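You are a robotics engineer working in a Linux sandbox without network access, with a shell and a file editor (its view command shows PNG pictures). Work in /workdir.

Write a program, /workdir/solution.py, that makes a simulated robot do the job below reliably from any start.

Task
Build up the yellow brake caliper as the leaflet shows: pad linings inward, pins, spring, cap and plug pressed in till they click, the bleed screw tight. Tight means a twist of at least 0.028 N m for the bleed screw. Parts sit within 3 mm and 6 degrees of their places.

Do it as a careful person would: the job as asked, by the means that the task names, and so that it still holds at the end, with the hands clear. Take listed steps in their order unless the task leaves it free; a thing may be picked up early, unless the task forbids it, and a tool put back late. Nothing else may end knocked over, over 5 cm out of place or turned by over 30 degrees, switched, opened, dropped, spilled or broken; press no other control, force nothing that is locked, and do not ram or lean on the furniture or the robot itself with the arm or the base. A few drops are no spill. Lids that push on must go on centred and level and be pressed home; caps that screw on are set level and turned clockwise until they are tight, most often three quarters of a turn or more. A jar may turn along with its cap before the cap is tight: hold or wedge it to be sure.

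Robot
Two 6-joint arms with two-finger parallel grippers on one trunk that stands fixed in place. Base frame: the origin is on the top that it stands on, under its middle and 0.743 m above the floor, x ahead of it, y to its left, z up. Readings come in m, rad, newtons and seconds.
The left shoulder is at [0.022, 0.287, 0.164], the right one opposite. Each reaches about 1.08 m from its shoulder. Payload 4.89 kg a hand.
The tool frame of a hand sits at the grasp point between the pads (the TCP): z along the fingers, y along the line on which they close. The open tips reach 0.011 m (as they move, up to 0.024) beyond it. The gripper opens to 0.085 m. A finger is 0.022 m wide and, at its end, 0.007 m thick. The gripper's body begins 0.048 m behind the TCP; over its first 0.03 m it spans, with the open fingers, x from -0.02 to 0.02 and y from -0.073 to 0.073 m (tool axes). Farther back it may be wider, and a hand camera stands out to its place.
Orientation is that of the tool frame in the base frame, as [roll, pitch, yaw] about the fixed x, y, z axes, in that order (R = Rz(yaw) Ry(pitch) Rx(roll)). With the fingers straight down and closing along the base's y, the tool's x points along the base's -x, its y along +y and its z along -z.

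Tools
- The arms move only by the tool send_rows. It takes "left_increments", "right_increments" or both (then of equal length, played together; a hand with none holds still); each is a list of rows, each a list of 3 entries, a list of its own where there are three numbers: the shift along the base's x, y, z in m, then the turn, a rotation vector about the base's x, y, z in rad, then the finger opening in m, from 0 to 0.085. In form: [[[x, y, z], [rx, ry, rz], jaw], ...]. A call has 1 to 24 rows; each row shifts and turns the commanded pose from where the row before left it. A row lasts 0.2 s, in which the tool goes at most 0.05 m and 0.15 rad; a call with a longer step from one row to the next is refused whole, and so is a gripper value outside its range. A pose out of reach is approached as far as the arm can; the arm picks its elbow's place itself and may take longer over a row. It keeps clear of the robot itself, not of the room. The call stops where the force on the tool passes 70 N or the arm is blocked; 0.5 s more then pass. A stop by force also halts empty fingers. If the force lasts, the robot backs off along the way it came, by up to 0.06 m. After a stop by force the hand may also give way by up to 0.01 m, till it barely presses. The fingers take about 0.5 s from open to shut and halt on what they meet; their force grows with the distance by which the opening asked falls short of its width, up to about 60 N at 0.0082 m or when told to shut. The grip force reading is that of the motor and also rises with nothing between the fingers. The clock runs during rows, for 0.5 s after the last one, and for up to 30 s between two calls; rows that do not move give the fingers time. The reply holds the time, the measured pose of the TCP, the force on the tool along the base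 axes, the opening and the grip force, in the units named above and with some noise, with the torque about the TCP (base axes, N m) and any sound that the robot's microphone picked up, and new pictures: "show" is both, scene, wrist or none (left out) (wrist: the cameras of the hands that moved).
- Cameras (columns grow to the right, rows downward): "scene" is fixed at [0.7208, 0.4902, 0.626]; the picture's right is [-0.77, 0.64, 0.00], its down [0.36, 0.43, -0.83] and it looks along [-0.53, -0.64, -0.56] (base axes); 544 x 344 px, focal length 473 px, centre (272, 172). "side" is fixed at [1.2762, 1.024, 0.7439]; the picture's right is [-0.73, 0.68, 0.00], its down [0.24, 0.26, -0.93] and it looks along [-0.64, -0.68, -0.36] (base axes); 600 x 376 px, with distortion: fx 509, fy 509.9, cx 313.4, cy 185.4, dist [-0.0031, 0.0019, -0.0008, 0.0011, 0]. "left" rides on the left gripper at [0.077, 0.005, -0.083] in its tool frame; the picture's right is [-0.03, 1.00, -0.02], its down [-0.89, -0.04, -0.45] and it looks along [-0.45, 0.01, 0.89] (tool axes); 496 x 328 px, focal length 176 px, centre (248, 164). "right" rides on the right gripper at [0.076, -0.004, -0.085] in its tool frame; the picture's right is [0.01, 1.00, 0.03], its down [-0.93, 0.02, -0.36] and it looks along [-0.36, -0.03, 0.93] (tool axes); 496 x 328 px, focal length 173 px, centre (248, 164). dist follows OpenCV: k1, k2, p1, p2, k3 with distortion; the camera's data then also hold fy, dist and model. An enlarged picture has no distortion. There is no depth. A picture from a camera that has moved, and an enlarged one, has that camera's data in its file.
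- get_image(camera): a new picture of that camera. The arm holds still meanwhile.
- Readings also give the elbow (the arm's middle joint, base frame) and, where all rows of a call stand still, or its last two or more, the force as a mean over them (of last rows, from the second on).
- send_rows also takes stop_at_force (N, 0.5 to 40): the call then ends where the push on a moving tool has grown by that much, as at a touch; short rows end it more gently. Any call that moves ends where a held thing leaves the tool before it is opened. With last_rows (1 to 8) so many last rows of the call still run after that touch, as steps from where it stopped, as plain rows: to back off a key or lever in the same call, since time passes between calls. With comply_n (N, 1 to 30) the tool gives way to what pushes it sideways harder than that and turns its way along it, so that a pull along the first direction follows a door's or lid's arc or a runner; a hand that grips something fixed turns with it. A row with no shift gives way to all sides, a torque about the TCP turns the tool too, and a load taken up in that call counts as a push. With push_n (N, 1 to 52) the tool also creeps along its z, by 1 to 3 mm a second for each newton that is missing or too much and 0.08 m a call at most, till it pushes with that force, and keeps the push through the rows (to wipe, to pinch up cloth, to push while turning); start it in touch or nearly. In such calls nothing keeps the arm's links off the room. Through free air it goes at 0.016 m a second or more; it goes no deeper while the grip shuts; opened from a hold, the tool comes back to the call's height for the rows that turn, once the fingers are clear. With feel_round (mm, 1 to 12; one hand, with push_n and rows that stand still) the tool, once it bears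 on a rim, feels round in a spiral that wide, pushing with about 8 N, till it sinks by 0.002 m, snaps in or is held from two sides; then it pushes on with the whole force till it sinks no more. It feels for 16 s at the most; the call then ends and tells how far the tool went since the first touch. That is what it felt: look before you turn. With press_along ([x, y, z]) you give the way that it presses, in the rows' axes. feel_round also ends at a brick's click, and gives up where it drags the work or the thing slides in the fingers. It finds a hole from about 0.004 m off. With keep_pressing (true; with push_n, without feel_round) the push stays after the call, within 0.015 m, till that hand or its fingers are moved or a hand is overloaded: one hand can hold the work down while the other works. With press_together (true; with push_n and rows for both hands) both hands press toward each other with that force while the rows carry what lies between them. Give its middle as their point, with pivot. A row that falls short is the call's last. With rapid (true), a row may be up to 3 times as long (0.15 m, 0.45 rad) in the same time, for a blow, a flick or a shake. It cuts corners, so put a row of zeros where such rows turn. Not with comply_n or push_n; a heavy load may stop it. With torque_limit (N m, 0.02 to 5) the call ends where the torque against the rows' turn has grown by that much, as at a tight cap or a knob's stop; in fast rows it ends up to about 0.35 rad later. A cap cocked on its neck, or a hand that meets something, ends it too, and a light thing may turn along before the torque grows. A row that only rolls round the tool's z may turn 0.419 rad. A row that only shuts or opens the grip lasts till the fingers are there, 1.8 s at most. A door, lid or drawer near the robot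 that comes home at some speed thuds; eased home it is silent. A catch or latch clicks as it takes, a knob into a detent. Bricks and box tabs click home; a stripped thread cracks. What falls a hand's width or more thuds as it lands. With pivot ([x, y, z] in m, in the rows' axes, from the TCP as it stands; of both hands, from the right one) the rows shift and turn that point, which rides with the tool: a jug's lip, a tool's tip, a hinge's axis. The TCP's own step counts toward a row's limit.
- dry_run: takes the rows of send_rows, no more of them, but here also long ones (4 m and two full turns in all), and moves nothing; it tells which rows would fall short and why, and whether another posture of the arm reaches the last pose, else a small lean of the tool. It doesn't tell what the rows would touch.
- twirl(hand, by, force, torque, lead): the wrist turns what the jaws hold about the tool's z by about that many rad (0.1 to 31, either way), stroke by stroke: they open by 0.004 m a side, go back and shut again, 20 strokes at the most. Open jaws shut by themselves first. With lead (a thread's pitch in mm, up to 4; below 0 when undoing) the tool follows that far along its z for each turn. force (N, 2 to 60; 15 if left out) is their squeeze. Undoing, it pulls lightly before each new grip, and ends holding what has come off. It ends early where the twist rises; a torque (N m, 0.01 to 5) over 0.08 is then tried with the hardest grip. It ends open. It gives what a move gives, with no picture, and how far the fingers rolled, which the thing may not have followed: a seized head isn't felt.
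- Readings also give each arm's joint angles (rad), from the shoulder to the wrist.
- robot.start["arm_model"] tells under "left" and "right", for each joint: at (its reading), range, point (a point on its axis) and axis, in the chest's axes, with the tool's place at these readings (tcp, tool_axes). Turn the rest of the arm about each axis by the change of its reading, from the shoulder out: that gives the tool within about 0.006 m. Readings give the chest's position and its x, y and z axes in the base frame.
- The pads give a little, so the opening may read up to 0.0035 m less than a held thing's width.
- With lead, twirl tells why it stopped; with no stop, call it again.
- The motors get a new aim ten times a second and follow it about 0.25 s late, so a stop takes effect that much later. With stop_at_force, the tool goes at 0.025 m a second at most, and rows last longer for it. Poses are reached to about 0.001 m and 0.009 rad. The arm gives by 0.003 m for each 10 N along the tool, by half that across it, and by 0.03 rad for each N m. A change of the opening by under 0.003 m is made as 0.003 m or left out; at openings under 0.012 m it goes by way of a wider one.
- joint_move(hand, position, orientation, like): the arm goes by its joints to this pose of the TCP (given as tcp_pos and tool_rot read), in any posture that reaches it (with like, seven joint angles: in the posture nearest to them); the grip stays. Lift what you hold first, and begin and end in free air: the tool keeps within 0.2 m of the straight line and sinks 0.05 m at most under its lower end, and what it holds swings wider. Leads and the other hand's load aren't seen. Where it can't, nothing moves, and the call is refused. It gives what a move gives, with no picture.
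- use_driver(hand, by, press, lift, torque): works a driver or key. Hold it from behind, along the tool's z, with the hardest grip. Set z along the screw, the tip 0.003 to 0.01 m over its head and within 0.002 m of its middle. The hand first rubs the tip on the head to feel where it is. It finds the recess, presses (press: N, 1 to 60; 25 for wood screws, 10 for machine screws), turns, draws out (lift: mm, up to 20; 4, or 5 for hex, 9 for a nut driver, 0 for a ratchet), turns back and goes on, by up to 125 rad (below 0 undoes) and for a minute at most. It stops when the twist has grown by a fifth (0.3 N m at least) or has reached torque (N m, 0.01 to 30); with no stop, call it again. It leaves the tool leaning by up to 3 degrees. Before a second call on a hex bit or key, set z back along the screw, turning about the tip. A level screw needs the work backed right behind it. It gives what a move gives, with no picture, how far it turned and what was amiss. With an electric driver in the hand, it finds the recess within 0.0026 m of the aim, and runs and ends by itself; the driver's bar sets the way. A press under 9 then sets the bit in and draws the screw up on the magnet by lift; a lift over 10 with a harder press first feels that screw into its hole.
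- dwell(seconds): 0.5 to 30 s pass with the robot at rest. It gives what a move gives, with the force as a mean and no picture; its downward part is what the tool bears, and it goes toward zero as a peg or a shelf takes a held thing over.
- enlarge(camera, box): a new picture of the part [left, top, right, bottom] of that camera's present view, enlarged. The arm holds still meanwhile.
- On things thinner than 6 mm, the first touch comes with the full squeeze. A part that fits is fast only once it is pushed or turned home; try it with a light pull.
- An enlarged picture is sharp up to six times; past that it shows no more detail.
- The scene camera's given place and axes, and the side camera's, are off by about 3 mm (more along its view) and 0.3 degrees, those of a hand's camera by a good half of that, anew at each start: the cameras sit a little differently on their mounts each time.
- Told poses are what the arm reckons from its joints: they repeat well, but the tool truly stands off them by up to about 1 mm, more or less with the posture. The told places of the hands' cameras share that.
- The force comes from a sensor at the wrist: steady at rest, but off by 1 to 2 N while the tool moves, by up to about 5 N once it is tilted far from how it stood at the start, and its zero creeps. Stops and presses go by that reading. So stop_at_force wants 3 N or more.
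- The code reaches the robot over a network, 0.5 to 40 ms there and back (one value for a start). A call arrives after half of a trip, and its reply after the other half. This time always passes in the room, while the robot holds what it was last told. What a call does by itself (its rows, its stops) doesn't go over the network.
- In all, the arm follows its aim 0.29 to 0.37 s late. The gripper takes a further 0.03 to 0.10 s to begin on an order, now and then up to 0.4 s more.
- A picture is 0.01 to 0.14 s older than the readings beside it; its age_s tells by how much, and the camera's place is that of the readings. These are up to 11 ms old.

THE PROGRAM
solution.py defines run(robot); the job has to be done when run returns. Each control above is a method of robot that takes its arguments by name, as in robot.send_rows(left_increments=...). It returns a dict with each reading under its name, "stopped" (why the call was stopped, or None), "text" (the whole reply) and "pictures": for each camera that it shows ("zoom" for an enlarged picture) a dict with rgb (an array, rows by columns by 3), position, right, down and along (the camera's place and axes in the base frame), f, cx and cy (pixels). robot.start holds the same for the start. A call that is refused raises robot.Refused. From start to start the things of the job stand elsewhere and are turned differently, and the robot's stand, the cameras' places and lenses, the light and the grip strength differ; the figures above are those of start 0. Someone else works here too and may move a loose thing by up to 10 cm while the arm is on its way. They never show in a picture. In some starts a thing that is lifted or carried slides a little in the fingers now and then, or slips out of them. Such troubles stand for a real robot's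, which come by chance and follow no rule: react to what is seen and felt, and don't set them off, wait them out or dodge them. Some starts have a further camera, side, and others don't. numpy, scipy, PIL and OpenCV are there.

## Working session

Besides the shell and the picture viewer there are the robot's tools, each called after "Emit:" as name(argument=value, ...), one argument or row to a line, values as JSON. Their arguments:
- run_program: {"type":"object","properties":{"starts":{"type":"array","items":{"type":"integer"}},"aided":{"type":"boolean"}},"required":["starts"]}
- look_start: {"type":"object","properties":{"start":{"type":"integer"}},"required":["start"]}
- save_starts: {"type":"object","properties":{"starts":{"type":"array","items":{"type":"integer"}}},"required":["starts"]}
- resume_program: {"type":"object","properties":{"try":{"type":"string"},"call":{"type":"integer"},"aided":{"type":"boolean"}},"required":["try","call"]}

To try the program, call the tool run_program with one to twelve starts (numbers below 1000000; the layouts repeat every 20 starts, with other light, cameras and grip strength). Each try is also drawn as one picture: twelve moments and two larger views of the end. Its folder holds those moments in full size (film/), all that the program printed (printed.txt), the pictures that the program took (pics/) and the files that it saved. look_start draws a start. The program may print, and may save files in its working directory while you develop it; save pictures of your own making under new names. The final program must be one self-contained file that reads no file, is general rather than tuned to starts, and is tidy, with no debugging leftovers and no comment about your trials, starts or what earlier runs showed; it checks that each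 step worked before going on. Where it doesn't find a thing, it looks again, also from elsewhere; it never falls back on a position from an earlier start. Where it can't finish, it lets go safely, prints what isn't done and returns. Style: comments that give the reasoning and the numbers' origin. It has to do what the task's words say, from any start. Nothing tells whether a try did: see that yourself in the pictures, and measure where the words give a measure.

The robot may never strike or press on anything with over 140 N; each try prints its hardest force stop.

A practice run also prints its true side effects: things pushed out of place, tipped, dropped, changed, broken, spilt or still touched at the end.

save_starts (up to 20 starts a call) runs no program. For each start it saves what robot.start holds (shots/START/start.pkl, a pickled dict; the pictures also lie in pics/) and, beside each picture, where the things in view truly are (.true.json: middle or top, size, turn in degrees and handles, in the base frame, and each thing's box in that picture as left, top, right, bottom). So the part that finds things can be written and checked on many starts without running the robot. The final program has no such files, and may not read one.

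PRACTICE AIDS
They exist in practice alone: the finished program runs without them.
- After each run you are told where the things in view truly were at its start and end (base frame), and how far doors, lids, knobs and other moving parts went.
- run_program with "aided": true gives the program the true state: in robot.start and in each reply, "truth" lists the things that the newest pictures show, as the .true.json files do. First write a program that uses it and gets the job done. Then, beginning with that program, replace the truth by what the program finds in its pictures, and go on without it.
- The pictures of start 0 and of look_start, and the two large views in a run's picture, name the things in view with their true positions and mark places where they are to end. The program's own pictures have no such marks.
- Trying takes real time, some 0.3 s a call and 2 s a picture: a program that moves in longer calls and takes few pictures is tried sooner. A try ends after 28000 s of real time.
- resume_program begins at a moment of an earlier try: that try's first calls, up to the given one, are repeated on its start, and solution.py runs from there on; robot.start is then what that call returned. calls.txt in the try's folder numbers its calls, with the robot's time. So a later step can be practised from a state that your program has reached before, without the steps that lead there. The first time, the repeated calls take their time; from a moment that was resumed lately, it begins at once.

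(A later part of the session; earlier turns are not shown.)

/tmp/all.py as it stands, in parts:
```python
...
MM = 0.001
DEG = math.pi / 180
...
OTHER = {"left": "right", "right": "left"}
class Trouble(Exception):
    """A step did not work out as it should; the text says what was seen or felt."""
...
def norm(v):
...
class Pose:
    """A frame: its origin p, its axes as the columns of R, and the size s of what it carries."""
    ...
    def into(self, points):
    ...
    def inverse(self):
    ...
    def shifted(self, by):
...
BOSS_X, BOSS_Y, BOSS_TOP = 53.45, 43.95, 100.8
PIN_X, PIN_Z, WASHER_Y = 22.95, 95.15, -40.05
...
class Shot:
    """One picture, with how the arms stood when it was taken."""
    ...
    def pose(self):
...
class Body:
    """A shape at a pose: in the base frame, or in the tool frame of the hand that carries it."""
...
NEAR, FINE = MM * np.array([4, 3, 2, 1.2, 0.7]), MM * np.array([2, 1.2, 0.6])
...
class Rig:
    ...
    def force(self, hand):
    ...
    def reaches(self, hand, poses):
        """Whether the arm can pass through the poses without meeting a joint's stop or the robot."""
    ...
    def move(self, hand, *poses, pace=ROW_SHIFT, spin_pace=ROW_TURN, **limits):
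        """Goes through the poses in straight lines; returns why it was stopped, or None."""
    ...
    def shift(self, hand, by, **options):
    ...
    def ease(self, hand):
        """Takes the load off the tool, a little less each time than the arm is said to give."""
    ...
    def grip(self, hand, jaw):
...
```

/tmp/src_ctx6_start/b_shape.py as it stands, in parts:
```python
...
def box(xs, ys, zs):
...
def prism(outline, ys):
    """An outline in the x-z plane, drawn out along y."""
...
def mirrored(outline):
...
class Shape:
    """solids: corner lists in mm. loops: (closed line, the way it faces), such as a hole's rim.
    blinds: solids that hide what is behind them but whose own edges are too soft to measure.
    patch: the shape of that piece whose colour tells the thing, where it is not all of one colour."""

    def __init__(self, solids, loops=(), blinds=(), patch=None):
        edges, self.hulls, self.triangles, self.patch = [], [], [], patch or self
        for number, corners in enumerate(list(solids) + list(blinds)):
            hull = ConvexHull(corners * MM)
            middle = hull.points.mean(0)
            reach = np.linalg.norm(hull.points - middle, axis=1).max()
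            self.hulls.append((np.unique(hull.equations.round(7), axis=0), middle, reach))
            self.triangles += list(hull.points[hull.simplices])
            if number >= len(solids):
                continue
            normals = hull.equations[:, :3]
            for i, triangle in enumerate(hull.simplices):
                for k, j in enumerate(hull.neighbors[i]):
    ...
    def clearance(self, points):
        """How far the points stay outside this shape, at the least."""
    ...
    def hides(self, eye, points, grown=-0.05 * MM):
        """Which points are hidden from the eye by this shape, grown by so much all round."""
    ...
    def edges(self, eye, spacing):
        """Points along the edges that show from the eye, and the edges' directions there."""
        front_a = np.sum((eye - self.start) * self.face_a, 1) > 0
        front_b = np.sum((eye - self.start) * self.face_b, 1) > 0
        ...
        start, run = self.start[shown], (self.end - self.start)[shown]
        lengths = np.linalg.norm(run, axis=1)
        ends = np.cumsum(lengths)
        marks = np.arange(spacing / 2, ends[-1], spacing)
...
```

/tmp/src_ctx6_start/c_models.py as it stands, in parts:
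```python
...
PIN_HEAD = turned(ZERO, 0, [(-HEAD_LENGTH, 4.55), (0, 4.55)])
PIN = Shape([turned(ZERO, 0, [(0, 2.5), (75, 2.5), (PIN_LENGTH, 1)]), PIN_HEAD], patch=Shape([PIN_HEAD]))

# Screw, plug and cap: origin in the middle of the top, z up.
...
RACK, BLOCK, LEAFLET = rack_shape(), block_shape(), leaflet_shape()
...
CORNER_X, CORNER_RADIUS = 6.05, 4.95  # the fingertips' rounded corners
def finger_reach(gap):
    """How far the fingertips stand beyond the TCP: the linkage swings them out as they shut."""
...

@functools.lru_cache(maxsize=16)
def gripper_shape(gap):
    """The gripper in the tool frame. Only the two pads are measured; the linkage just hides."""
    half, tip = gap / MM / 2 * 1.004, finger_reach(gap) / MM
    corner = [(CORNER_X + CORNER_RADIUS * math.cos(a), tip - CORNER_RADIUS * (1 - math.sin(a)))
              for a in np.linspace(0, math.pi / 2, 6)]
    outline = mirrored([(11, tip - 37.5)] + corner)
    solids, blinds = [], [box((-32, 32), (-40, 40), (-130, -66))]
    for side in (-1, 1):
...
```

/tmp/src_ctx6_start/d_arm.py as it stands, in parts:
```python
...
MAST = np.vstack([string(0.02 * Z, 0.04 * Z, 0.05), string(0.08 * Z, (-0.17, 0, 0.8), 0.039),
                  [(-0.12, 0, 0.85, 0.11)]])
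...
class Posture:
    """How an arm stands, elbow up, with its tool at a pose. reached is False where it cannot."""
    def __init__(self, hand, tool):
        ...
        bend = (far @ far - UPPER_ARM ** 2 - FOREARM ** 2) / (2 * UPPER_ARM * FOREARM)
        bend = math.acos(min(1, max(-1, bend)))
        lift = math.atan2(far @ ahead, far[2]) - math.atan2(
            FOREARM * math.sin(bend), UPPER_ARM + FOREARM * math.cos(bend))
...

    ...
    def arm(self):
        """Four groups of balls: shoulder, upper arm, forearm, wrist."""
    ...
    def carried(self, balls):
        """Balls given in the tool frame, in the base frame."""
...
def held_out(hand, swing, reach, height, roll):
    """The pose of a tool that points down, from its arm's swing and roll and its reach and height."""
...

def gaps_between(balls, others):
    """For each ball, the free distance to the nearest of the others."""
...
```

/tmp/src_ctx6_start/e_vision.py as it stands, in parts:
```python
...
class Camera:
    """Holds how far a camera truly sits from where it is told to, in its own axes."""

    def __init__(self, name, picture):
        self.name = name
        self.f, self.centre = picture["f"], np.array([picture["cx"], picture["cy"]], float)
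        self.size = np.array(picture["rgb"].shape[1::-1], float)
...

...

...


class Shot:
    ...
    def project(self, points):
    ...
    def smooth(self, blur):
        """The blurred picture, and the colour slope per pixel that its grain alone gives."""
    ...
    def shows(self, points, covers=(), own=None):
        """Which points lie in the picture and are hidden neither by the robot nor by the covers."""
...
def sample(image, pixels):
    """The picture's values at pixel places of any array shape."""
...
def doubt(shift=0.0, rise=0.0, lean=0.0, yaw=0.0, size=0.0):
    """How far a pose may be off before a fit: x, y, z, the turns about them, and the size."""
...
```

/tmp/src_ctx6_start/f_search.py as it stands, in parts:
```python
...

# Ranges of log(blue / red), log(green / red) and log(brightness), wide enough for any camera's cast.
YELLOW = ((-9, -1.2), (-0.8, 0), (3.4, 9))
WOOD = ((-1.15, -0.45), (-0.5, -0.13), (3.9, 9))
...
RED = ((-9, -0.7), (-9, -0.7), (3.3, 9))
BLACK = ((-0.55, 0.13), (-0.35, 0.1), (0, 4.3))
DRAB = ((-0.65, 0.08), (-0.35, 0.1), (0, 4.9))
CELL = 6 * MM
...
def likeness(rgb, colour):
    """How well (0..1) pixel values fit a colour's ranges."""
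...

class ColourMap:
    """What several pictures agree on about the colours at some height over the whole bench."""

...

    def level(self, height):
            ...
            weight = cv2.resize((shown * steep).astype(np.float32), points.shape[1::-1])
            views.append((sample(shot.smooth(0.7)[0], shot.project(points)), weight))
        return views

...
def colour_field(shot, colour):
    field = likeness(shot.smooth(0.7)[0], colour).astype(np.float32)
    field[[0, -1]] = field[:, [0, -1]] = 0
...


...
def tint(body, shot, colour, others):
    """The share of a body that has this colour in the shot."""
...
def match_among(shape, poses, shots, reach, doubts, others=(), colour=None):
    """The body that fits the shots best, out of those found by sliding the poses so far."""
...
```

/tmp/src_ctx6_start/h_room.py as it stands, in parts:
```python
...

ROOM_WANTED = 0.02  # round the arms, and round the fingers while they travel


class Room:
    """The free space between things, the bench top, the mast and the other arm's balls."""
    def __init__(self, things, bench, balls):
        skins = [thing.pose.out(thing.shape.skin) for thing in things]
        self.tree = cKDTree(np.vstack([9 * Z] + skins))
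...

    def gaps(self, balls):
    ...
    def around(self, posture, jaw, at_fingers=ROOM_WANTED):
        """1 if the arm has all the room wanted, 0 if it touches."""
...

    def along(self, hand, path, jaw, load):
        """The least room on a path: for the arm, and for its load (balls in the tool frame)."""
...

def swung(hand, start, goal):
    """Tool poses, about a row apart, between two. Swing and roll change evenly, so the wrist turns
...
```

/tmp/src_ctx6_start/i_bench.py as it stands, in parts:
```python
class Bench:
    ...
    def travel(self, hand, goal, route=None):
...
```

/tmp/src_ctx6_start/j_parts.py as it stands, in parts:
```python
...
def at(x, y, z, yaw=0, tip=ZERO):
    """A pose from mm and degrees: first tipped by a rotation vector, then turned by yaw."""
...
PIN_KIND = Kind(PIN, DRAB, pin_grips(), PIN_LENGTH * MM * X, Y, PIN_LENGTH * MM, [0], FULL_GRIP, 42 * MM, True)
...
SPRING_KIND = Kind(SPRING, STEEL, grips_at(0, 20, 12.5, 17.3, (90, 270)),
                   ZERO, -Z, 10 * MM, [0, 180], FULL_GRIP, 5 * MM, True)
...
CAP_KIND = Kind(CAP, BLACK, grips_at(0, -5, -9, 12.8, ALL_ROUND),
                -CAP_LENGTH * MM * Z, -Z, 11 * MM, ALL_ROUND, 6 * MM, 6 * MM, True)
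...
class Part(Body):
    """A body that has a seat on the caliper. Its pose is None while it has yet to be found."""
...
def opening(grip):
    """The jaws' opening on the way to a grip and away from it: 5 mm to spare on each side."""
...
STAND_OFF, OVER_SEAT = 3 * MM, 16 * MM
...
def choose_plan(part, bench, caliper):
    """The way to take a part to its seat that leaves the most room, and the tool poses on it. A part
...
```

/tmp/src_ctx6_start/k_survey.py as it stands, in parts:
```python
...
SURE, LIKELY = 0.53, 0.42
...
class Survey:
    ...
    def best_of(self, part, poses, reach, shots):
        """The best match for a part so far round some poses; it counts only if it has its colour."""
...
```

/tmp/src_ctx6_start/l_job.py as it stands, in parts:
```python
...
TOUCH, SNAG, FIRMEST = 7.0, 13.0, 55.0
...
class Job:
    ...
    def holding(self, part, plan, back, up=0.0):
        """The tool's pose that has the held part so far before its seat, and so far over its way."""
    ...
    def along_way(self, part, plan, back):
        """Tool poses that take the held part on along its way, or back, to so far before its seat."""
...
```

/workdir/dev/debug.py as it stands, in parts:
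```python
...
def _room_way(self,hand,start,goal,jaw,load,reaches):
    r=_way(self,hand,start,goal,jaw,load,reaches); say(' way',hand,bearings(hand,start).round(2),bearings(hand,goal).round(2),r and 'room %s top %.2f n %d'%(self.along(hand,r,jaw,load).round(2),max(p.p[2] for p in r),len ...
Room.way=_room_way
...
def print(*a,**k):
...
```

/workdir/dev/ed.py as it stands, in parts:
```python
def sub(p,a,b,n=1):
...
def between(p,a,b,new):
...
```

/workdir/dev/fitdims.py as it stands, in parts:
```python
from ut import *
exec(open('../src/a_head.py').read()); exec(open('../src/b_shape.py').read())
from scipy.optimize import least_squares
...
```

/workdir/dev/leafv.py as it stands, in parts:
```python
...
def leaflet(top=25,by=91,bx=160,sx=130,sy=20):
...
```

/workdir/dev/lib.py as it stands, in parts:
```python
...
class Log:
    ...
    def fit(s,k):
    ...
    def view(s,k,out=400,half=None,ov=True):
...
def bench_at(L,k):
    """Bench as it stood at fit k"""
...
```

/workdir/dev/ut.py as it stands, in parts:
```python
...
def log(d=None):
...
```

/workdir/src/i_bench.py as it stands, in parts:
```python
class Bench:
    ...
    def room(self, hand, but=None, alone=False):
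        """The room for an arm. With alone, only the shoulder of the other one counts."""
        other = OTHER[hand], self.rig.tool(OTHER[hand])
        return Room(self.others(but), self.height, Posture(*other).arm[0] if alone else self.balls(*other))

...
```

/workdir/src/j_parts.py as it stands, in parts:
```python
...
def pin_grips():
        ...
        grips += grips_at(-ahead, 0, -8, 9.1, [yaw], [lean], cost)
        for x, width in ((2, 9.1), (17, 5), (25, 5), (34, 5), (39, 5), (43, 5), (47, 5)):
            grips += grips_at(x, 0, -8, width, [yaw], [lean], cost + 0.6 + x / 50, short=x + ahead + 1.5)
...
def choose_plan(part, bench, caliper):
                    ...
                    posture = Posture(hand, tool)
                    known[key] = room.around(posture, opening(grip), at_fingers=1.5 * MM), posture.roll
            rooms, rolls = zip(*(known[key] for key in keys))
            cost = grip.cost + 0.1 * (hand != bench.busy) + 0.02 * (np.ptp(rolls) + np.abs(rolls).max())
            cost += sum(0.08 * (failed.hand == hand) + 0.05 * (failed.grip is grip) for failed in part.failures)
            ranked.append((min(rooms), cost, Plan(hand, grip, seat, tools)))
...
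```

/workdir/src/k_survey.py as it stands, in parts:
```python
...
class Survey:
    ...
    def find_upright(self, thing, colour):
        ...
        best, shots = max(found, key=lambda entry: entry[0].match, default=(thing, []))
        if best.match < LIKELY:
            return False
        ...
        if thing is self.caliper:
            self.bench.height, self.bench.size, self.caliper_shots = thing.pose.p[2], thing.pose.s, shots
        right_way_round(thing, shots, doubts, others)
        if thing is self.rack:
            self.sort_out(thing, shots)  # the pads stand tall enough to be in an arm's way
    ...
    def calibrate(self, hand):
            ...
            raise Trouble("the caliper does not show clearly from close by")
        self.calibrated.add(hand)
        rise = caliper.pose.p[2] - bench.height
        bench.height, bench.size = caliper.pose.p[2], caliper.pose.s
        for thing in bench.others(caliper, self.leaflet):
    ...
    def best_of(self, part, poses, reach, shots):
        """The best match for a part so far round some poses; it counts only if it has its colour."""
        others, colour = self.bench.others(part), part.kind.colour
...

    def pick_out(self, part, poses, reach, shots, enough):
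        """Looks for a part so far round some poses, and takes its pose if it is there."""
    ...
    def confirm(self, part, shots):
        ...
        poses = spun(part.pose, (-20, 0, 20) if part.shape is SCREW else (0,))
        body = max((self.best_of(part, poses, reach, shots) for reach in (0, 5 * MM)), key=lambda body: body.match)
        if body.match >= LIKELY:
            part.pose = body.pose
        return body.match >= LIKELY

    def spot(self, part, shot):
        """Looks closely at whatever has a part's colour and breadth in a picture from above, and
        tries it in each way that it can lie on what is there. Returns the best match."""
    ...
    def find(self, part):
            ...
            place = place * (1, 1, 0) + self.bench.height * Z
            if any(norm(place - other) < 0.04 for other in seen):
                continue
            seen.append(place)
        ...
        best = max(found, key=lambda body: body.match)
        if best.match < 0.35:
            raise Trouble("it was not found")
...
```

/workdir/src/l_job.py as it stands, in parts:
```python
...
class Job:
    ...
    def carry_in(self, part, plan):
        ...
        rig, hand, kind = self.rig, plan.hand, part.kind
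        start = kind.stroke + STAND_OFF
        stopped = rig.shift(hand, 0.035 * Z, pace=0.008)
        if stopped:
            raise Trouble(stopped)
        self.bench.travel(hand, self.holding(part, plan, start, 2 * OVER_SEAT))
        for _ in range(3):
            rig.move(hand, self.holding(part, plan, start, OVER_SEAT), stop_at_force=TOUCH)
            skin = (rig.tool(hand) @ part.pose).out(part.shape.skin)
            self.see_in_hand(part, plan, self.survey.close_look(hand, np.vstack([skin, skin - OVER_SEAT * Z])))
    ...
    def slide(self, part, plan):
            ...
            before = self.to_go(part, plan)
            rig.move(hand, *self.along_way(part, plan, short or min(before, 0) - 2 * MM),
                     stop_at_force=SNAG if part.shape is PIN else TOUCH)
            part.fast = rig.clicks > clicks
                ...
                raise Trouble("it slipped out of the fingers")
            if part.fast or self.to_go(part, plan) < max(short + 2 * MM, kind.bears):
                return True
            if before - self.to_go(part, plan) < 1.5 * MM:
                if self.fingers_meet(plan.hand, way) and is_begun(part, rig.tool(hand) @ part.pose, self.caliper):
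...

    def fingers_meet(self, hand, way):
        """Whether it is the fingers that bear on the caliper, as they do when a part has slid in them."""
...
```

```bash
cd /workdir/dev && cat > p1.py <<'E'
from ed import *
# --- shape: corners in skin, edge weighting
sub('b_shape.py','''    patch: the shape of that piece whose colour tells the thing, where it is not all of one colour."""

    def __init__(self, solids, loops=(), blinds=(), patch=None):
        edges, self.hulls, self.triangles, self.patch = [], [], [], patch or self
''','''    patch: the shape of that piece whose colour tells the thing, where it is not all of one colour.
    longest: no edge counts for more than so many mm, lest a long thing's sides outvote its ends."""

    def __init__(self, solids, loops=(), blinds=(), patch=None, longest=math.inf):
        edges, self.hulls, self.triangles = [], [], []
        self.patch, self.longest = patch or self, longest * MM
''')
sub('b_shape.py',"lengths = np.linalg.norm(run, axis=1)\n","lengths = np.linalg.norm(run, axis=1).clip(None, self.longest)\n")
sub('c_models.py',"PIN_HEAD], patch=Shape([PIN_HEAD]))","PIN_HEAD],\n            patch=Shape([PIN_HEAD]), longest=25)")
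sub('c_models.py','''@functools.lru_cache(maxsize=16)
def gripper_shape(gap):
    """The gripper in the tool frame. Only the two pads are measured; the linkage just hides."""
    half, tip = gap / MM / 2 * 1.004, finger_reach(gap) / MM
    corner = [(CORNER_X + CORNER_RADIUS * math.cos(a), tip - CORNER_RADIUS * (1 - math.sin(a)))
              for a in np.linspace(0, math.pi / 2, 6)]
    outline = mirrored([(11, tip - 37.5)] + corner)
''','''def finger_outline(gap):
    tip = finger_reach(gap) / MM
    return mirrored([(11, tip - 37.5)] + [
        (CORNER_X + CORNER_RADIUS * math.cos(a), tip - CORNER_RADIUS * (1 - math.sin(a)))
        for a in np.linspace(0, math.pi / 2, 6)])


@functools.lru_cache(maxsize=16)
def jaws_sweep(wide, shut):
    """The space in the tool frame that the two pads pass through as they shut."""
    return Shape([prism(finger_outline(shut), (side * shut / MM / 2, side * (wide / MM / 2 + 6.62)))
                  for side in (-1, 1)])


@functools.lru_cache(maxsize=16)
def gripper_shape(gap):
    """The gripper in the tool frame. Only the two pads are measured; the linkage just hides."""
    half, tip, outline = gap / MM / 2 * 1.004, finger_reach(gap) / MM, finger_outline(gap)
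''')
E
python p1.py; cat > t17.py <<'E'
from lib import *
# all pin fits of past runs, redone with the new weighting
import collections
rows=collections.defaultdict(list)
for d in sorted(glob.glob('/workdir/runs/02[89]_*/log.pkl')+glob.glob('/workdir/runs/033_*/log.pkl')):
    L=Log(os.path.dirname(d))
    for k,f in enumerate(L.F):
        if f['shape']=='PIN' and f['caller']=='see_in_hand':
            b,shots,o=L.fit(k); pose=Pose(*f['before'])
            doubts = np.array([3 * MM, 0.3 * MM, 3 * MM, 0.005, 0.05, 0.005, 0]); pads=Pose(0.017*Z)
            out=[]
            for x in (-9,-6,-3,0,3,6,9):
                c=Body(PIN,pose@Pose(x*MM*X),b.hand); fit(c,shots,doubts,NEAR,o,hinge=pads)
                out.append('%5.1f:%.2f'%((pose.inverse()@c.pose).p[0]/MM,c.match))
            print(d[14:25],k,'old %.1f:%.2f'%((pose.inverse()@b.pose).p[0]/MM,f['match']),*out,len(shots),c.points)
E
python t17.py
```

```text
028_start51 116 old 0.5:0.67  -7.7:0.54  -4.7:0.56   0.3:0.62   0.5:0.62   0.6:0.62   5.1:0.39   8.2:0.35 3 279
028_start51 130 old 0.6:0.68  -7.2:0.51  -3.9:0.54   0.6:0.65   0.6:0.65   0.7:0.65   3.5:0.46  10.8:0.33 3 286
028_start52 133 old 0.2:0.70 -10.6:0.51  -5.7:0.53   0.2:0.67   0.1:0.68   0.7:0.63   4.3:0.45  10.6:0.36 2 189
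028_start52 146 old 0.0:0.58 -10.3:0.46  -4.8:0.43  -0.4:0.55  -0.2:0.57   0.5:0.49   4.4:0.39  10.7:0.35 2 185
028_start53 86 old -1.1:0.72 -10.1:0.29  -6.4:0.33  -2.3:0.50  -0.4:0.49   0.4:0.46   6.8:0.24   8.9:0.27 2 107
028_start53 108 old -1.9:0.69  -9.8:0.37  -7.4:0.38  -3.1:0.59  -1.7:0.59  -0.4:0.62   5.6:0.27   8.2:0.33 2 107
028_start54 133 old 0.2:0.63 -10.2:0.51  -6.0:0.51  -1.3:0.57   0.1:0.59   0.3:0.62   4.4:0.39   9.0:0.35 2 213
028_start54 146 old 0.6:0.71  -9.5:0.47  -5.8:0.43  -0.5:0.60   0.6:0.63   0.8:0.60   5.1:0.35  11.6:0.38 2 228
029_start55 108 old -0.3:0.65 -11.5:0.43  -3.5:0.55  -0.5:0.61  -0.1:0.65   0.8:0.55   4.5:0.53  10.2:0.49 3 224
029_start55 129 old 1.0:0.73 -10.9:0.55  -3.5:0.56   0.7:0.72   1.1:0.69   1.4:0.65   3.2:0.57  10.6:0.40 2 178
029_start56 88 old 1.7:0.65  -9.7:0.44  -5.7:0.46   0.6:0.68   1.5:0.59   1.7:0.59   6.1:0.43  11.3:0.38 2 213
029_start56 102 old 1.5:0.68 -10.4:0.46  -4.9:0.48   0.8:0.61   1.7:0.67   1.7:0.67   1.8:0.67  11.8:0.42 2 204
029_start57 89 old 0.2:0.70 -10.9:0.53  -5.1:0.54  -0.4:0.63  -0.3:0.64   0.5:0.63   5.7:0.46  10.5:0.39 3 277
029_start57 104 old 0.8:0.76 -11.0:0.48  -4.6:0.58   0.6:0.69   0.8:0.68   0.9:0.68   7.5:0.48  11.3:0.42 3 275
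029_start59 89 old -0.5:0.69  -9.5:0.42  -7.9:0.45  -2.6:0.61  -0.7:0.66   0.6:0.58   4.9:0.36  11.1:0.40 2 124
029_start59 111 old -0.6:0.64 -10.8:0.41  -4.7:0.41  -0.5:0.50  -0.5:0.51   0.1:0.40   5.3:0.34  10.7:0.30 2 137
029_start59 115 old 0.6:0.62  -9.4:0.41  -4.7:0.48  -0.5:0.49   0.8:0.50   1.6:0.46   7.0:0.44   9.1:0.41 3 179
029_start59 119 old 0.9:0.54  -8.4:0.47  -6.0:0.48  -3.0:0.51  -0.5:0.51   3.0:0.47   5.3:0.50   8.3:0.39 2 122
029_start59 130 old -1.8:0.71  -7.6:0.48  -2.5:0.66  -1.7:0.63  -1.1:0.59   2.2:0.52   6.6:0.42   9.5:0.36 3 164
029_start59 134 old 1.0:0.68  -8.3:0.60  -5.5:0.51  -2.6:0.51   0.6:0.53   2.5:0.50   5.7:0.47   9.0:0.41 2 116
029_start59 138 old -0.6:0.53  -9.8:0.43  -5.4:0.44  -0.7:0.49  -0.5:0.48   1.2:0.47   4.5:0.37  10.0:0.28 3 186
029_start59 179 old -0.7:0.67  -8.6:0.44  -4.8:0.46  -0.9:0.59  -0.7:0.61   2.6:0.49   5.5:0.43  10.2:0.31 3 155
029_start59 183 old 0.7:0.65  -9.8:0.47  -5.3:0.48  -1.1:0.47   0.8:0.54   1.2:0.52   6.1:0.40  11.5:0.39 3 181
029_start59 187 old 0.5:0.51  -8.3:0.42  -5.5:0.45  -2.6:0.42   0.1:0.43   2.1:0.42   4.8:0.44   9.7:0.31 2 125
029_start59 227 old -0.5:0.68 -10.8:0.40  -4.8:0.41  -1.0:0.53  -0.0:0.45   0.4:0.52   5.6:0.48  11.0:0.36 2 121
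029_start59 231 old 0.1:0.72 -10.1:0.42  -3.8:0.45   0.2:0.59   0.6:0.54   0.6:0.54   6.1:0.41  11.4:0.41 3 174
029_start59 235 old 0.9:0.64  -8.5:0.50  -5.6:0.45  -3.5:0.42   0.7:0.55   1.4:0.62   5.9:0.35   9.1:0.34 2 119
029_start61 90 old 0.5:0.64  -9.8:0.43  -6.3:0.38   0.2:0.49   0.8:0.48   1.5:0.46   4.3:0.37   7.9:0.29 3 239
029_start61 105 old 0.8:0.69 -10.7:0.43  -6.7:0.44   0.4:0.44   0.6:0.45   1.1:0.50   4.9:0.34   8.8:0.29 3 233
029_start62 135 old 2.3:0.25  -9.1:0.21  -7.3:0.25  -2.9:0.26   2.3:0.29   4.0:0.24   4.9:0.25   9.2:0.20 3 273
029_start62 180 old 0.4:0.71 -10.4:0.56  -6.5:0.57  -2.9:0.56   0.4:0.71   0.4:0.70   4.3:0.40  10.8:0.25 3 302
029_start63 90 old 0.3:0.59 -10.1:0.45 -10.1:0.43   0.3:0.57   0.3:0.59   0.4:0.58   5.6:0.32  11.9:0.33 3 236
029_start63 114 old -0.6:0.24  -8.9:0.18  -6.3:0.18  -1.9:0.19   0.2:0.18   4.0:0.21   6.2:0.22   8.2:0.17 3 250
029_start63 148 old 1.6:0.28  -9.4:0.36  -7.4:0.33  -0.8:0.39  -0.1:0.37   3.0:0.35   6.0:0.37   9.0:0.36 3 37
029_start63 182 old 0.9:0.22  -7.8:0.26  -6.4:0.24  -2.6:0.18  -1.5:0.17   3.5:0.18   5.8:0.17   9.7:0.11 3 131
029_start65 119 old 0.3:0.64 -11.0:0.50  -6.4:0.51  -0.5:0.60   0.3:0.56   0.6:0.54   3.1:0.47  10.6:0.32 3 275
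029_start65 134 old 0.4:0.60  -9.8:0.52  -6.9:0.45   0.3:0.53   0.5:0.61   0.6:0.62   4.8:0.40  10.3:0.27 3 250
029_start66 95 old 0.8:0.55  -7.6:0.51  -6.8:0.55  -1.9:0.53   0.9:0.51   2.0:0.49   5.0:0.33   8.8:0.38 2 119
029_start66 99 old 0.1:0.45  -8.3:0.48  -7.6:0.49  -1.6:0.49   0.4:0.55   1.9:0.56   4.6:0.44   8.8:0.45 3 125
029_start66 133 old 0.9:0.49  -8.2:0.52  -7.4:0.56  -2.3:0.56   1.1:0.56   2.7:0.49   5.0:0.44   9.2:0.39 3 127
029_start66 173 old 1.0:0.44  -7.7:0.47  -6.8:0.47  -1.1:0.50   0.9:0.53   1.5:0.52   4.7:0.39   8.2:0.36 3 126
029_start66 207 old -0.5:0.44  -8.8:0.49  -6.8:0.52  -1.4:0.55  -0.5:0.49   1.8:0.53   6.1:0.43   9.4:0.35 3 129
029_start66 241 old 0.3:0.43  -8.4:0.49  -6.9:0.50  -2.2:0.49   0.4:0.58   2.4:0.54   4.9:0.48   8.7:0.44 3 126
029_start66 281 old 0.3:0.53  -8.5:0.47  -7.2:0.48  -1.0:0.44   0.3:0.49   2.1:0.49   5.0:0.42   8.2:0.35 2 120
033_start53 94 old -1.4:0.81 -10.5:0.42  -5.5:0.63  -3.0:0.72  -1.3:0.78   3.0:0.57   6.5:0.55   8.7:0.56 2 179
033_start53 117 old -0.8:0.72 -10.0:0.44  -4.8:0.52  -1.7:0.61  -1.0:0.61  -0.7:0.61   6.4:0.41   9.9:0.35 3 160
033_start59 113 old 0.2:0.72  -8.2:0.59  -4.6:0.65  -2.7:0.65  -0.9:0.71   2.4:0.66   5.2:0.71   7.5:0.62 2 111
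033_start60 139 old 0.4:0.74 -10.3:0.48  -4.9:0.54   0.2:0.67   0.2:0.66   0.7:0.63   3.2:0.52  10.5:0.41 3 236
033_start60 154 old 0.3:0.71  -8.2:0.51  -4.4:0.59   0.1:0.69   0.2:0.69   0.3:0.72   3.3:0.53  11.0:0.39 3 239
033_start63 90 old 0.1:0.66 -10.9:0.47  -9.8:0.49   0.1:0.66   0.1:0.67   0.3:0.72   6.2:0.33  11.3:0.38 3 244
033_start63 114 old 0.6:0.67 -10.0:0.44  -5.5:0.43   0.6:0.62   0.6:0.62   0.7:0.61   5.9:0.35  11.7:0.41 3 234
033_start64 153 old -0.1:0.64 -10.2:0.41  -6.4:0.36  -0.2:0.56  -0.1:0.54   1.0:0.51   3.7:0.37  10.9:0.32 2 137
033_start64 177 old 0.7:0.65 -11.1:0.37  -4.1:0.40  -0.7:0.63   0.8:0.53   0.8:0.55   3.9:0.41   9.8:0.30 3 138
033_start66 88 old -1.3:0.55  -8.6:0.53  -7.9:0.58  -3.2:0.49  -1.0:0.51   1.9:0.46   5.8:0.35   9.2:0.41 2 116
033_start66 120 old -0.2:0.75  -9.7:0.52  -7.6:0.49  -1.9:0.58  -0.2:0.70   1.0:0.74   5.5:0.45   8.8:0.48 1 77
```

```bash
cd /workdir/dev && cp /tmp/src_ctx6_start/b_shape.py ../src/ && cat > p2.py <<'E'
from ed import *
sub('c_models.py',"PIN_HEAD],\n            patch=Shape([PIN_HEAD]), longest=25)","PIN_HEAD], patch=Shape([PIN_HEAD]))")
# --- white balance
sub('e_vision.py','''    """Holds how far a camera truly sits from where it is told to, in its own axes."""
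''','''    """Holds how far a camera truly sits from where it is told to, in its own axes, and the gains
    that take its colour cast away."""
''')
sub('e_vision.py',"        self.name = name\n        self.f, self.centre = picture","        self.name, self.gains = name, np.ones(3)\n        self.f, self.centre = picture")
sub('f_search.py',"# Ranges of log(blue / red), log(green / red) and log(brightness), wide enough for any camera's cast.\n",
"# Ranges of log(blue / red), log(green / red) and log(brightness). They hold for a camera that shows\n# the caliper's grey plate in these proportions, with a margin for the shifts of the things' colours.\nPLATE = np.array([1.055, 1.0, 0.945])\n")
sub('f_search.py',"DRAB = ((-0.65, 0.08), (-0.35, 0.1), (0, 4.9))","DRAB = ((-0.75, 0.12), (-0.38, 0.1), (0, 4.9))")
sub('f_search.py',"BLACK = ((-0.55, 0.13)","BLACK = ((-0.6, 0.13)")
sub('f_search.py','''class ColourMap:
''','''def balance(caliper, shots, others):
    """Sets the gains of each camera that has enough of the caliper's plate in view."""
    plate = caliper.pose.out(MM * box(range(-95, 96, 10), range(-65, 66, 10), [6.1]))
    colours = collections.defaultdict(list)
    for shot in shots:
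        shown = plate[shot.shows(plate, [caliper, *others])]
        colours[shot.camera] += list(sample(shot.smooth(0.7)[0], shot.project(shown)))
    for camera, seen in colours.items():
        if len(seen) > 20:
            grey = np.median(seen, 0) + 4
            camera.gains = (PLATE * grey.mean() / grey).clip(0.8, 1.25)


class ColourMap:
''')
sub('f_search.py',"views.append((sample(shot.smooth(0.7)[0], shot.project(points)), weight))","views.append((shot.camera.gains * sample(shot.smooth(0.7)[0], shot.project(points)), weight))")
sub('f_search.py',"field = likeness(shot.smooth(0.7)[0], colour)","field = likeness(shot.camera.gains * shot.smooth(0.7)[0], colour)")
sub('k_survey.py','''thing.pose.p[2], thing.pose.s, shots
''','''thing.pose.p[2], thing.pose.s, shots
            balance(thing, shots, others)
''')
sub('k_survey.py','''        self.calibrated.add(hand)
''','''        self.calibrated.add(hand)
        balance(caliper, shots, bench.others(caliper))
''')
between('k_survey.py','''        """The best match for a part so far round some poses; it counts''','''    def pick_out''','''        """The best match for a part so far round some poses; without its colour it counts for half."""
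        others, colour = self.bench.others(part), part.kind.colour
        body = match_among(part.shape, poses, shots, reach, doubt(3 * MM, 0.4 * MM, 0.003, 0.1), others, colour)
        if body.pose:
            body.match *= min(1, 0.5 + 1.7 * max(tint(body, shot, colour, others) for shot in shots))
        return body

''')
between('k_survey.py','''        body = max((self.best_of(part, poses, reach, shots) for reach in (0, 5 * MM))''','''        if body.match >= LIKELY:''','''        body = max((self.best_of(part, poses, reach, shots) for reach in (0, 5 * MM)), key=lambda body: body.match)
        if part.shape is PIN:  # one of its ends may have ridden up onto a post of the cradle
            for tip in (-4, 4):
                askew = Body(PIN, part.pose @ at(40, 0, 1.5, 0, tip * Y) @ at(-40, 0, 0))
                if fit(askew, shots, doubt(3 * MM, 2 * MM, 0.05, 0.1), NEAR, self.bench.others(part)) > body.match + 0.12:
                    body = askew
''')
sub('k_survey.py',"if best.match < 0.35:","if best.match < LIKELY:")
sub('k_survey.py',"            if any(norm(place - other) < 0.04 for other in seen):\n",
"            under_leaflet = LEAFLET.clearance(self.leaflet.pose.into([place])) < 0.01\n            if under_leaflet or any(norm(place - other) < 0.04 for other in seen):\n")
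# --- room
between('h_room.py','''        skins = [thing.pose.out''','''    def gaps''','''        self.tree = cKDTree(np.vstack([9 * Z] + [thing.pose.out(points) for thing in things
                                                 for points in (thing.shape.skin, thing.shape.corners)]))
        self.bench, self.balls = bench, np.vstack([MAST, balls])

''')
between('h_room.py','''    def along(self''','''def swung''','''    def for_jaws(self, tool, wide, shut):
        """The same for the pads as they shut, by their exact shape."""
        near = self.tree.data[[0] + self.tree.query_ball_point(tool.p, 0.04)]
        return min(1.0, jaws_sweep(wide, shut).clearance(tool.into(near)) / ROOM_AT_WORK)

    def along(self, hand, path, jaw, load):
        """The room at each pose of a path: for the arm, and for its load (balls in the tool frame)."""
        postures = [Posture(hand, pose) for pose in path]
        return np.array([(self.around(posture, jaw), self.gaps(posture.carried(load)).min(initial=ROOM_WANTED) / ROOM_WANTED)
                         for posture in postures])

    def way(self, hand, start, goal, jaw, load, reaches):
        """The poses on the way from one to another that has the most room for the least detour: up,
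        across and down, if need be by a bow out to the front. Only close to an end that is tight
        itself may it be tight. Returns None if there is no such way that the arm also reaches."""
        at_ends = self.along(hand, [start, goal], jaw, load)
        best_worth, best = -math.inf, None
        for bow, rise in sorted(itertools.product((0, 0.08, 0.2), (0, 0.04, 0.1, 0.16, 0.24, 0.32, 0.42)), key=sum):
            if at_ends[1, 0] < -0.2 or best_worth > at_ends.min(0).mean() + 1 - bow - rise:
                break
            level = min(start.p[2], goal.p[2]) + rise
            first, last = (pose.shifted(max(0, level - pose.p[2]) * Z) for pose in (start, goal))
            corners = [first, first.shifted(bow * X), last.shifted(bow * X), last]
            across = [pose for a, b in zip(corners, corners[1:]) for pose in swung(hand, a, b)] or [last]
            up, down = swung(hand, start, first), swung(hand, last, goal)
            path = up + across + down
            room = self.along(hand, path, jaw, load)
            apart = np.array([[norm((pose.p - end.p)[:2]) + 0.05 * norm(pose.R - end.R) for end in (start, goal)] for pose in path])
            needed = (at_ends - 0.2 + apart[..., None] / 0.1).min(1).clip(None, 0.2)
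            worth = room.min(0).mean() + room[len(up):len(up + across)].min() - bow - rise
            if worth > best_worth and np.all(room > needed) and reaches(hand, path):
                best_worth, best = worth, path + [goal]
        return best


''')
sub('h_room.py',"ROOM_WANTED = 0.02  # round the arms, and round the fingers while they travel\n","ROOM_WANTED = 0.02       # round the arms, and round the fingers while they travel\nROOM_AT_WORK = 1.5 * MM  # round the fingers at a part or a seat\n")
sub('i_bench.py','''        """The room for an arm. With alone, only the shoulder of the other one counts."""
        other = OTHER[hand], self.rig.tool(OTHER[hand])
        return Room(self.others(but), self.height,''','''        """The room for an arm. With alone, only the shoulder of the other one counts. The leaflet's
        ends are seen from afar, to some 25 mm, so it counts as that much longer."""
        other, things = (OTHER[hand], self.rig.tool(OTHER[hand])), self.others(but)
        things += [Body(LEAFLET, thing.pose @ Pose(x * X)) for thing in things if thing.shape is LEAFLET
                   for x in (-0.025, 0.025)]
        return Room(things, self.height,''')
sub('j_parts.py',"((2, 9.1), (17, 5)","((-6, 9.1), (-2, 9.1), (2, 9.1), (17, 5)")
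sub('j_parts.py','''room.around(posture, opening(grip), at_fingers=1.5 * MM), posture.roll
            rooms, rolls = zip(*(known[key] for key in keys))
            cost = grip.cost + 0.1 * (hand != bench.busy) + 0.02 * (np.ptp(rolls) + np.abs(rolls).max())
''','''room.around(posture, opening(grip), ROOM_AT_WORK), posture.roll, posture.bend
            rooms, rolls, bends = zip(*(known[key] for key in keys))
            if not begun:
                rooms += (room.for_jaws(tools[0], opening(grip), grip.width),)
            # A sharply bent elbow brings the forearm up against the robot's own body.
            cost = grip.cost + 0.1 * (hand != bench.busy) + 0.02 * (np.ptp(rolls) + np.abs(rolls).max())
            cost += 3 * max(0, max(bends) - 2.5)
''')
sub('d_arm.py',"        bend = math.acos(min(1, max(-1, bend)))\n","        self.bend = bend = math.acos(min(1, max(-1, bend)))\n")
# --- job
between('l_job.py','''        start = kind.stroke + STAND_OFF
        stopped = rig.shift(hand, 0.035''','''            rig.move(hand, self.holding(part, plan, start, OVER_SEAT), stop''','''        stopped = rig.shift(hand, 0.035 * Z, pace=0.008)
        if stopped:
            raise Trouble(stopped)
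        self.bench.travel(hand, self.holding(part, plan, kind.stroke + STAND_OFF, 2 * OVER_SEAT))
        # If it misses, it may stick out further than it seemed to: each try sets out further back.
        for start in kind.stroke + STAND_OFF + MM * np.array([0, 4, 8]):
''')
sub('l_job.py','''            rig.move(hand, *self.along_way(part, plan, short or min(before, 0) - 2 * MM),
                     stop_at_force=SNAG if part.shape is PIN else TOUCH)''','''            stopped = rig.move(hand, *self.along_way(part, plan, short or min(before, 0) - 2 * MM),
                               stop_at_force=SNAG if part.shape is PIN else TOUCH)''')
sub('l_job.py','''kind.bears):
                return True
''','''kind.bears):
                return bool(part.shape is not PIN or part.fast or (stopped and not short) or self.is_threaded(hand))
''')
sub('l_job.py','''    def fingers_meet(self''','''    def is_threaded(self, hand):
        """Whether a held pin is in its lug and has not ridden over it: then it resists a step aside."""
        rig = self.rig
        rig.ease(hand)
        tool, before = rig.tool(hand), rig.force(hand)
        aside = tool.R[:, 1] * np.sign(tool.R[:, 1] @ tool.p)  # away from the mast
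        rig.shift(hand, 3 * MM * aside)
        resists = (before - rig.force(hand)) @ aside > 4
        rig.move(hand, tool)
        return resists

    def fingers_meet(self''')
sub('dev/debug.py',"self.along(hand,r,jaw,load).round(2)","self.along(hand,r,jaw,load).min(0).round(2)")
E
python p2.py; cat > t17.py <<'E'
from lib import *
L=Log('033_start59')
for k in (85,91,97,103,109):
    b,shots,o=L.fit(k); pose=Pose(*L.F[k]['before'])
    for tip in (-4,4):
        a=Body(PIN, pose @ at(40, 0, 1.5, 0, tip * Y) @ at(-40, 0, 0)); fit(a,shots,doubt(3*MM,2*MM,.05,.1),NEAR,o)
        print(k,round(L.F[k]['match'],2),round(a.match,2),(a.pose.p/MM).round(1),(a.pose.out(.08*X)/MM).round(1),round(a.pose.lean/DEG,1))
for h,b in (('right',(1.01,.18,.04,.77)),('left',(.32,.22,.09,1.66)),('right',(.83,.24,.05,-1.57)),('right',(1,.18,.04,-1.5))):
    print(Posture(h,held_out(h,*b)).bend)
E
python t17.py; grep -h "out of reach" ../runs/0[23]*/trace.txt | grep -o "the arm would[^;]*;\|joint[^;]*;" | sort | uniq -c; grep -c "out of reach" ../runs/0[23]*/trace.txt | grep -v ":0"
```

```text
85 0.54 0.54 [  86.6 -126.2   27.9] [ 150.2 -173.2   31.2] 2.4
85 0.54 0.49 [  88.9 -127.8   30.5] [ 152.3 -174.8   25.1] 3.9
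91 0.51 0.51 [  88.6 -128.8   28.1] [ 151.4 -176.7   31.1] 2.2
91 0.51 0.48 [  91.1 -130.7   31.1] [ 153.8 -178.6   25.5] 4.0
97 0.5 0.35 [  95.4 -125.9   28. ] [ 154.4 -178.4   33.3] 3.8
97 0.5 0.54 [  96.6 -126.6   33. ] [ 155.  -179.8   28.4] 3.4
103 0.43 0.3 [  94.6 -125.3   28.5] [ 155.2 -175.9   34.1] 4.0
103 0.43 0.43 [  96.8 -126.8   33. ] [ 156.7 -178.3   27.8] 3.8
109 0.41 0.27 [  94.7 -124.9   28.7] [ 155.2 -175.7   33.7] 3.6
109 0.41 0.41 [  96.8 -126.2   32.8] [ 156.6 -177.7   28.4] 3.2
2.800147999864295
2.6369455168886984
2.679840167397813
2.800147999864295
     51 the arm would meet the robot's body;
../runs/029_start63/trace.txt:41
../runs/033_start53/trace.txt:9
../runs/033_start66/trace.txt:1
```

```bash
cd /workdir/dev && cat > t17.py <<'E'
from lib import *
import sys
MODE=[0]
def smooth(self,blur):
    key=(blur,MODE[0]); c=self.__dict__.setdefault('_c',{})
    if key not in c:
        im=self.rgb.astype(np.float32)
        if MODE[0]:
            m=im.mean(2,keepdims=True); im=(im-m)*2.0+m*MODE[0]
        image=cv2.GaussianBlur(im,(0,0),blur); grain=np.median(np.linalg.norm(np.diff(image[::4],axis=1),axis=2)); c[key]=image,max(float(grain),0.3/blur)
    return c[key]
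Shot.smooth=smooth
n=0
for d in sorted(glob.glob('/workdir/runs/028_*/log.pkl')+glob.glob('/workdir/runs/029_start5[5-7]/log.pkl')+glob.glob('/workdir/runs/033_*/log.pkl')):
    L=Log(os.path.dirname(d))
    for k,f in enumerate(L.F):
        if f['shape']=='PIN' and f['caller']=='see_in_hand':
          n+=1
          if n%2 and '59' not in d and '66' not in d: continue
          b,shots,o=L.fit(k); pose=Pose(*f['before'])
          doubts = np.array([3 * MM, 0.3 * MM, 3 * MM, 0.005, 0.05, 0.005, 0]); pads=Pose(0.017*Z)
          for MODE[0] in (0,0.3,0.1):
            out=[]
            for x in (-6,-3,0,3,6):
                c=Body(PIN,pose@Pose(x*MM*X),b.hand); fit(c,shots,doubts,NEAR,o,hinge=pads)
                out.append('%5.1f:%.2f'%((pose.inverse()@c.pose).p[0]/MM,c.match))
                if x==0: tip=pose.into(c.pose.out(.08*X))/MM
            print(d[14:25],k,MODE[0],*out,len(shots),tip[1:].round(1))
E
python t17.py
```

```text
028_start51 130 0  -4.0:0.65   0.6:0.68   0.6:0.68   0.6:0.68   3.3:0.60 3 [0.3 0.6]
028_start51 130 0.3  -4.6:0.65   0.6:0.72   0.6:0.72   0.8:0.72   3.6:0.64 3 [0.3 0.6]
028_start51 130 0.1  -5.4:0.59   0.8:0.62   1.0:0.63   1.1:0.63   3.8:0.59 3 [0.5 0.5]
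028_start52 146 0  -5.0:0.55  -0.2:0.58   0.0:0.58   1.1:0.56   4.5:0.48 2 [ 0.1 -0.3]
028_start52 146 0.3  -4.8:0.65  -0.8:0.63   0.6:0.60   1.0:0.60   4.5:0.56 2 [0.2 0.9]
028_start52 146 0.1  -5.2:0.65  -1.6:0.63   0.7:0.64   1.1:0.60   6.0:0.57 2 [0.3 1.4]
028_start53 108 0  -4.7:0.63  -3.0:0.70  -2.0:0.66   2.9:0.43   5.8:0.39 2 [ 0.2 -2. ]
028_start53 108 0.3  -5.7:0.45  -3.0:0.49  -0.6:0.44   2.7:0.32   5.3:0.34 2 [ 0.1 -0.7]
028_start53 108 0.1  -5.0:0.29  -2.1:0.40  -0.6:0.37   2.8:0.31   5.7:0.27 2 [ 0.  -0.5]
028_start54 146 0  -5.5:0.57  -0.5:0.64   0.6:0.71   0.7:0.64   5.1:0.51 2 [ 0.1 -0.1]
028_start54 146 0.3  -5.2:0.59   0.5:0.68   0.6:0.68   0.6:0.68   3.9:0.56 2 [0.2 0.4]
028_start54 146 0.1  -4.2:0.57   0.6:0.67   0.6:0.67   0.7:0.68   4.1:0.56 2 [0.4 0.5]
029_start55 129 0  -3.7:0.67   0.6:0.72   1.1:0.73   1.4:0.74   3.5:0.66 2 [-0.1 -1.2]
029_start55 129 0.3  -4.5:0.55   0.2:0.60   0.3:0.59   1.3:0.59   6.0:0.52 2 [0.3 0.1]
029_start55 129 0.1  -4.7:0.48   0.3:0.60   0.5:0.62   0.9:0.60   5.8:0.48 2 [0.6 0.2]
029_start56 102 0  -4.8:0.58   0.9:0.66   1.5:0.68   1.6:0.68   1.7:0.67 2 [-0.  -0.2]
029_start56 102 0.3  -5.6:0.47   1.6:0.56   1.7:0.58   1.8:0.57   1.9:0.56 2 [ 0.  -0.2]
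029_start56 102 0.1  -4.7:0.50  -1.5:0.51   1.5:0.56   1.7:0.55   1.8:0.55 2 [0.6 0.3]
029_start57 104 0  -4.5:0.70   0.7:0.76   0.8:0.77   0.9:0.76   4.1:0.66 3 [-0.3  0.5]
029_start57 104 0.3  -5.0:0.66   0.4:0.71   0.5:0.67   1.0:0.68   6.5:0.57 3 [0.4 1.1]
029_start57 104 0.1  -5.3:0.54   0.4:0.60   1.0:0.59   1.7:0.59   5.7:0.50 3 [0.5 1. ]
033_start53 117 0  -4.7:0.63  -1.8:0.68  -0.9:0.71  -0.7:0.68   6.6:0.54 3 [0.3 0.7]
033_start53 117 0.3  -5.6:0.52  -1.8:0.50  -0.8:0.55  -0.7:0.55   6.3:0.43 3 [-0.1 -0.8]
033_start53 117 0.1  -2.3:0.42  -2.2:0.43  -1.8:0.44   0.5:0.39   7.0:0.29 3 [-0.1  0.6]
033_start59 113 0  -5.5:0.74  -2.5:0.76   0.3:0.71   3.7:0.76   5.3:0.76 2 [0.3 0.1]
033_start59 113 0.3  -5.6:0.59  -2.8:0.64  -0.2:0.68   3.8:0.62   5.4:0.70 2 [ 0.3 -0.1]
033_start59 113 0.1  -5.4:0.42  -3.6:0.45   0.2:0.44   4.9:0.54   6.1:0.50 2 [ 0.2 -0.3]
033_start60 139 0  -4.7:0.66   0.1:0.75   0.4:0.74   0.4:0.74   3.2:0.67 3 [-0.1 -0.6]
033_start60 139 0.3  -3.4:0.62  -0.2:0.68   0.0:0.69   0.1:0.70   3.3:0.61 3 [0.2 0.1]
033_start60 139 0.1  -3.4:0.58   0.0:0.65   0.0:0.66   0.2:0.66   3.4:0.57 3 [ 0.2 -0. ]
033_start63 90 0  -9.7:0.54   0.1:0.66   0.1:0.66   0.6:0.65   8.2:0.47 3 [ 0.2 -0.5]
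033_start63 90 0.3  -3.4:0.51   0.1:0.58   0.1:0.58   0.2:0.58   6.4:0.43 3 [ 0.2 -0.5]
033_start63 90 0.1  -1.9:0.48   0.4:0.57   0.5:0.56   0.5:0.54   6.6:0.34 3 [-0.   0.4]
033_start64 153 0  -5.9:0.45  -0.2:0.64  -0.1:0.65   0.3:0.63   4.2:0.46 2 [0.1 1.5]
033_start64 153 0.3  -5.6:0.51  -0.2:0.66  -0.1:0.66   1.1:0.60   4.8:0.52 2 [0.2 1.2]
033_start64 153 0.1  -5.5:0.45   0.2:0.58   0.6:0.56   1.1:0.56   3.6:0.50 2 [0.3 0.9]
033_start66 88 0  -7.3:0.63  -3.7:0.61  -0.4:0.61   1.7:0.54   7.5:0.46 2 [0.1 0.7]
033_start66 88 0.3  -7.6:0.55  -3.7:0.50  -0.2:0.48   1.9:0.45   5.7:0.43 2 [ 0.  -0.6]
033_start66 88 0.1  -7.0:0.43  -2.8:0.37   1.0:0.38   2.2:0.35   7.5:0.35 2 [0.1 1. ]
033_start66 120 0  -8.3:0.65  -2.9:0.73  -0.1:0.73   0.8:0.76   4.9:0.57 1 [ 0.1 -0.2]
033_start66 120 0.3  -7.8:0.46  -2.8:0.57   0.3:0.60   1.1:0.60   5.6:0.47 1 [ 0.  -0.5]
033_start66 120 0.1  -7.2:0.33  -3.1:0.40   0.2:0.45   1.3:0.45   5.3:0.34 1 [ 0.  -0.6]
```

```bash
cd /workdir/dev && python - <<'E'
from ed import *
between('k_survey.py','''        if part.shape is PIN:  # one of its ends''','''        if body.match >= LIKELY:''','')
sub('j_parts.py',"max(bends) - 2.5)","max(bends) - 2.6)")
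E
cd .. && ./mk.sh debug.py && cd dev && cat > t18.py <<'E'
from lib import *
import time
# plans and ways on recorded scenes
for name in ['033_start59','033_start60','033_start53','033_start63','033_start64','033_start66','029_start57']:
    L=Log(name); seen=set()
    for k,f in enumerate(L.F):
        if f['caller']=='match_among' and f['shape'] in('PIN','SPRING','CAP') and f['match']>0.5 and f['shape'] not in seen and k>60:
            seen.add(f['shape']); B,cal,b=bench_at(L,k); B.rig.reaches=lambda h,p:True
            kind,seat={'PIN':(PIN_KIND,at(-PIN_X, WASHER_Y, PIN_Z, 90)),'SPRING':(SPRING_KIND,at(0,0,91.8)),'CAP':(CAP_KIND,at(BOSS_X, BOSS_Y, 124.2))}[f['shape']]
            p=Part(f['shape'],kind,seat); p.pose=b.pose; t=time.time()
            try: pl=choose_plan(p,B,cal)
            except Trouble as e: print(name,k,e); continue
            t1=time.time(); r=B.room(pl.hand,alone=True); w=r.way(pl.hand,pl.tools[2],pl.tools[-1].shifted(.016*Z),0.01,np.zeros((0,4)),B.rig.reaches)
            print(name,f['shape'],pl.hand,round(pl.grip.cost,2),round(pl.grip.short,3),'%.1f s %.1f s'%(t1-t,time.time()-t1),w and (len(w),r.along(pl.hand,w,.01,np.zeros((0,4))).min(0).round(2)))
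E
python t18.py
```

```text
2078 solution.py
033_start59 PIN left 1.28 0.047 2.0 s 0.1 s (9, array([0.93, 1.  ]))
033_start59 CAP left 0.12 0.0 1.6 s 0.0 s (9, array([1., 1.]))
033_start60 PIN right 0.0 0.0 1.7 s 0.0 s (9, array([1., 1.]))
033_start60 CAP right 0.0 0.0 1.4 s 0.0 s (9, array([1., 1.]))
033_start60 168 neither hand has room to take the SPRING to its seat
033_start53 PIN left 0.78 0.014 1.8 s 0.2 s (19, array([0.81, 1.  ]))
033_start53 CAP left 0.12 0.0 1.7 s 0.0 s (9, array([1., 1.]))
033_start53 SPRING left 0.0 0.0 0.3 s 0.0 s (9, array([1., 1.]))
033_start63 PIN left 1.22 0.04 1.6 s 0.3 s (36, array([0.95, 1.  ]))
033_start63 CAP left 0.0 0.0 1.2 s 0.0 s (10, array([1., 1.]))
033_start63 SPRING right 0.0 0.0 0.4 s 0.1 s (9, array([1., 1.]))
033_start64 PIN right 0.0 0.0 1.4 s 0.0 s (11, array([1., 1.]))
033_start64 CAP right 0.0 0.0 1.3 s 0.0 s (10, array([1., 1.]))
033_start64 SPRING left 0.0 0.0 0.3 s 0.0 s (11, array([1., 1.]))
033_start66 PIN left 1.5 0.054 1.7 s 0.1 s (16, array([0.61, 1.  ]))
033_start66 CAP left 0.0 0.0 1.5 s 0.0 s (9, array([1., 1.]))
033_start66 SPRING right 0.0 0.0 0.3 s 0.0 s (11, array([1., 1.]))
029_start57 PIN right 0.0 0.0 1.6 s 0.0 s (8, array([1., 1.]))
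029_start57 CAP left 0.0 0.0 1.7 s 0.0 s (8, array([1., 1.]))
029_start57 SPRING left 0.0 0.0 0.3 s 0.0 s (10, array([1., 1.]))
```

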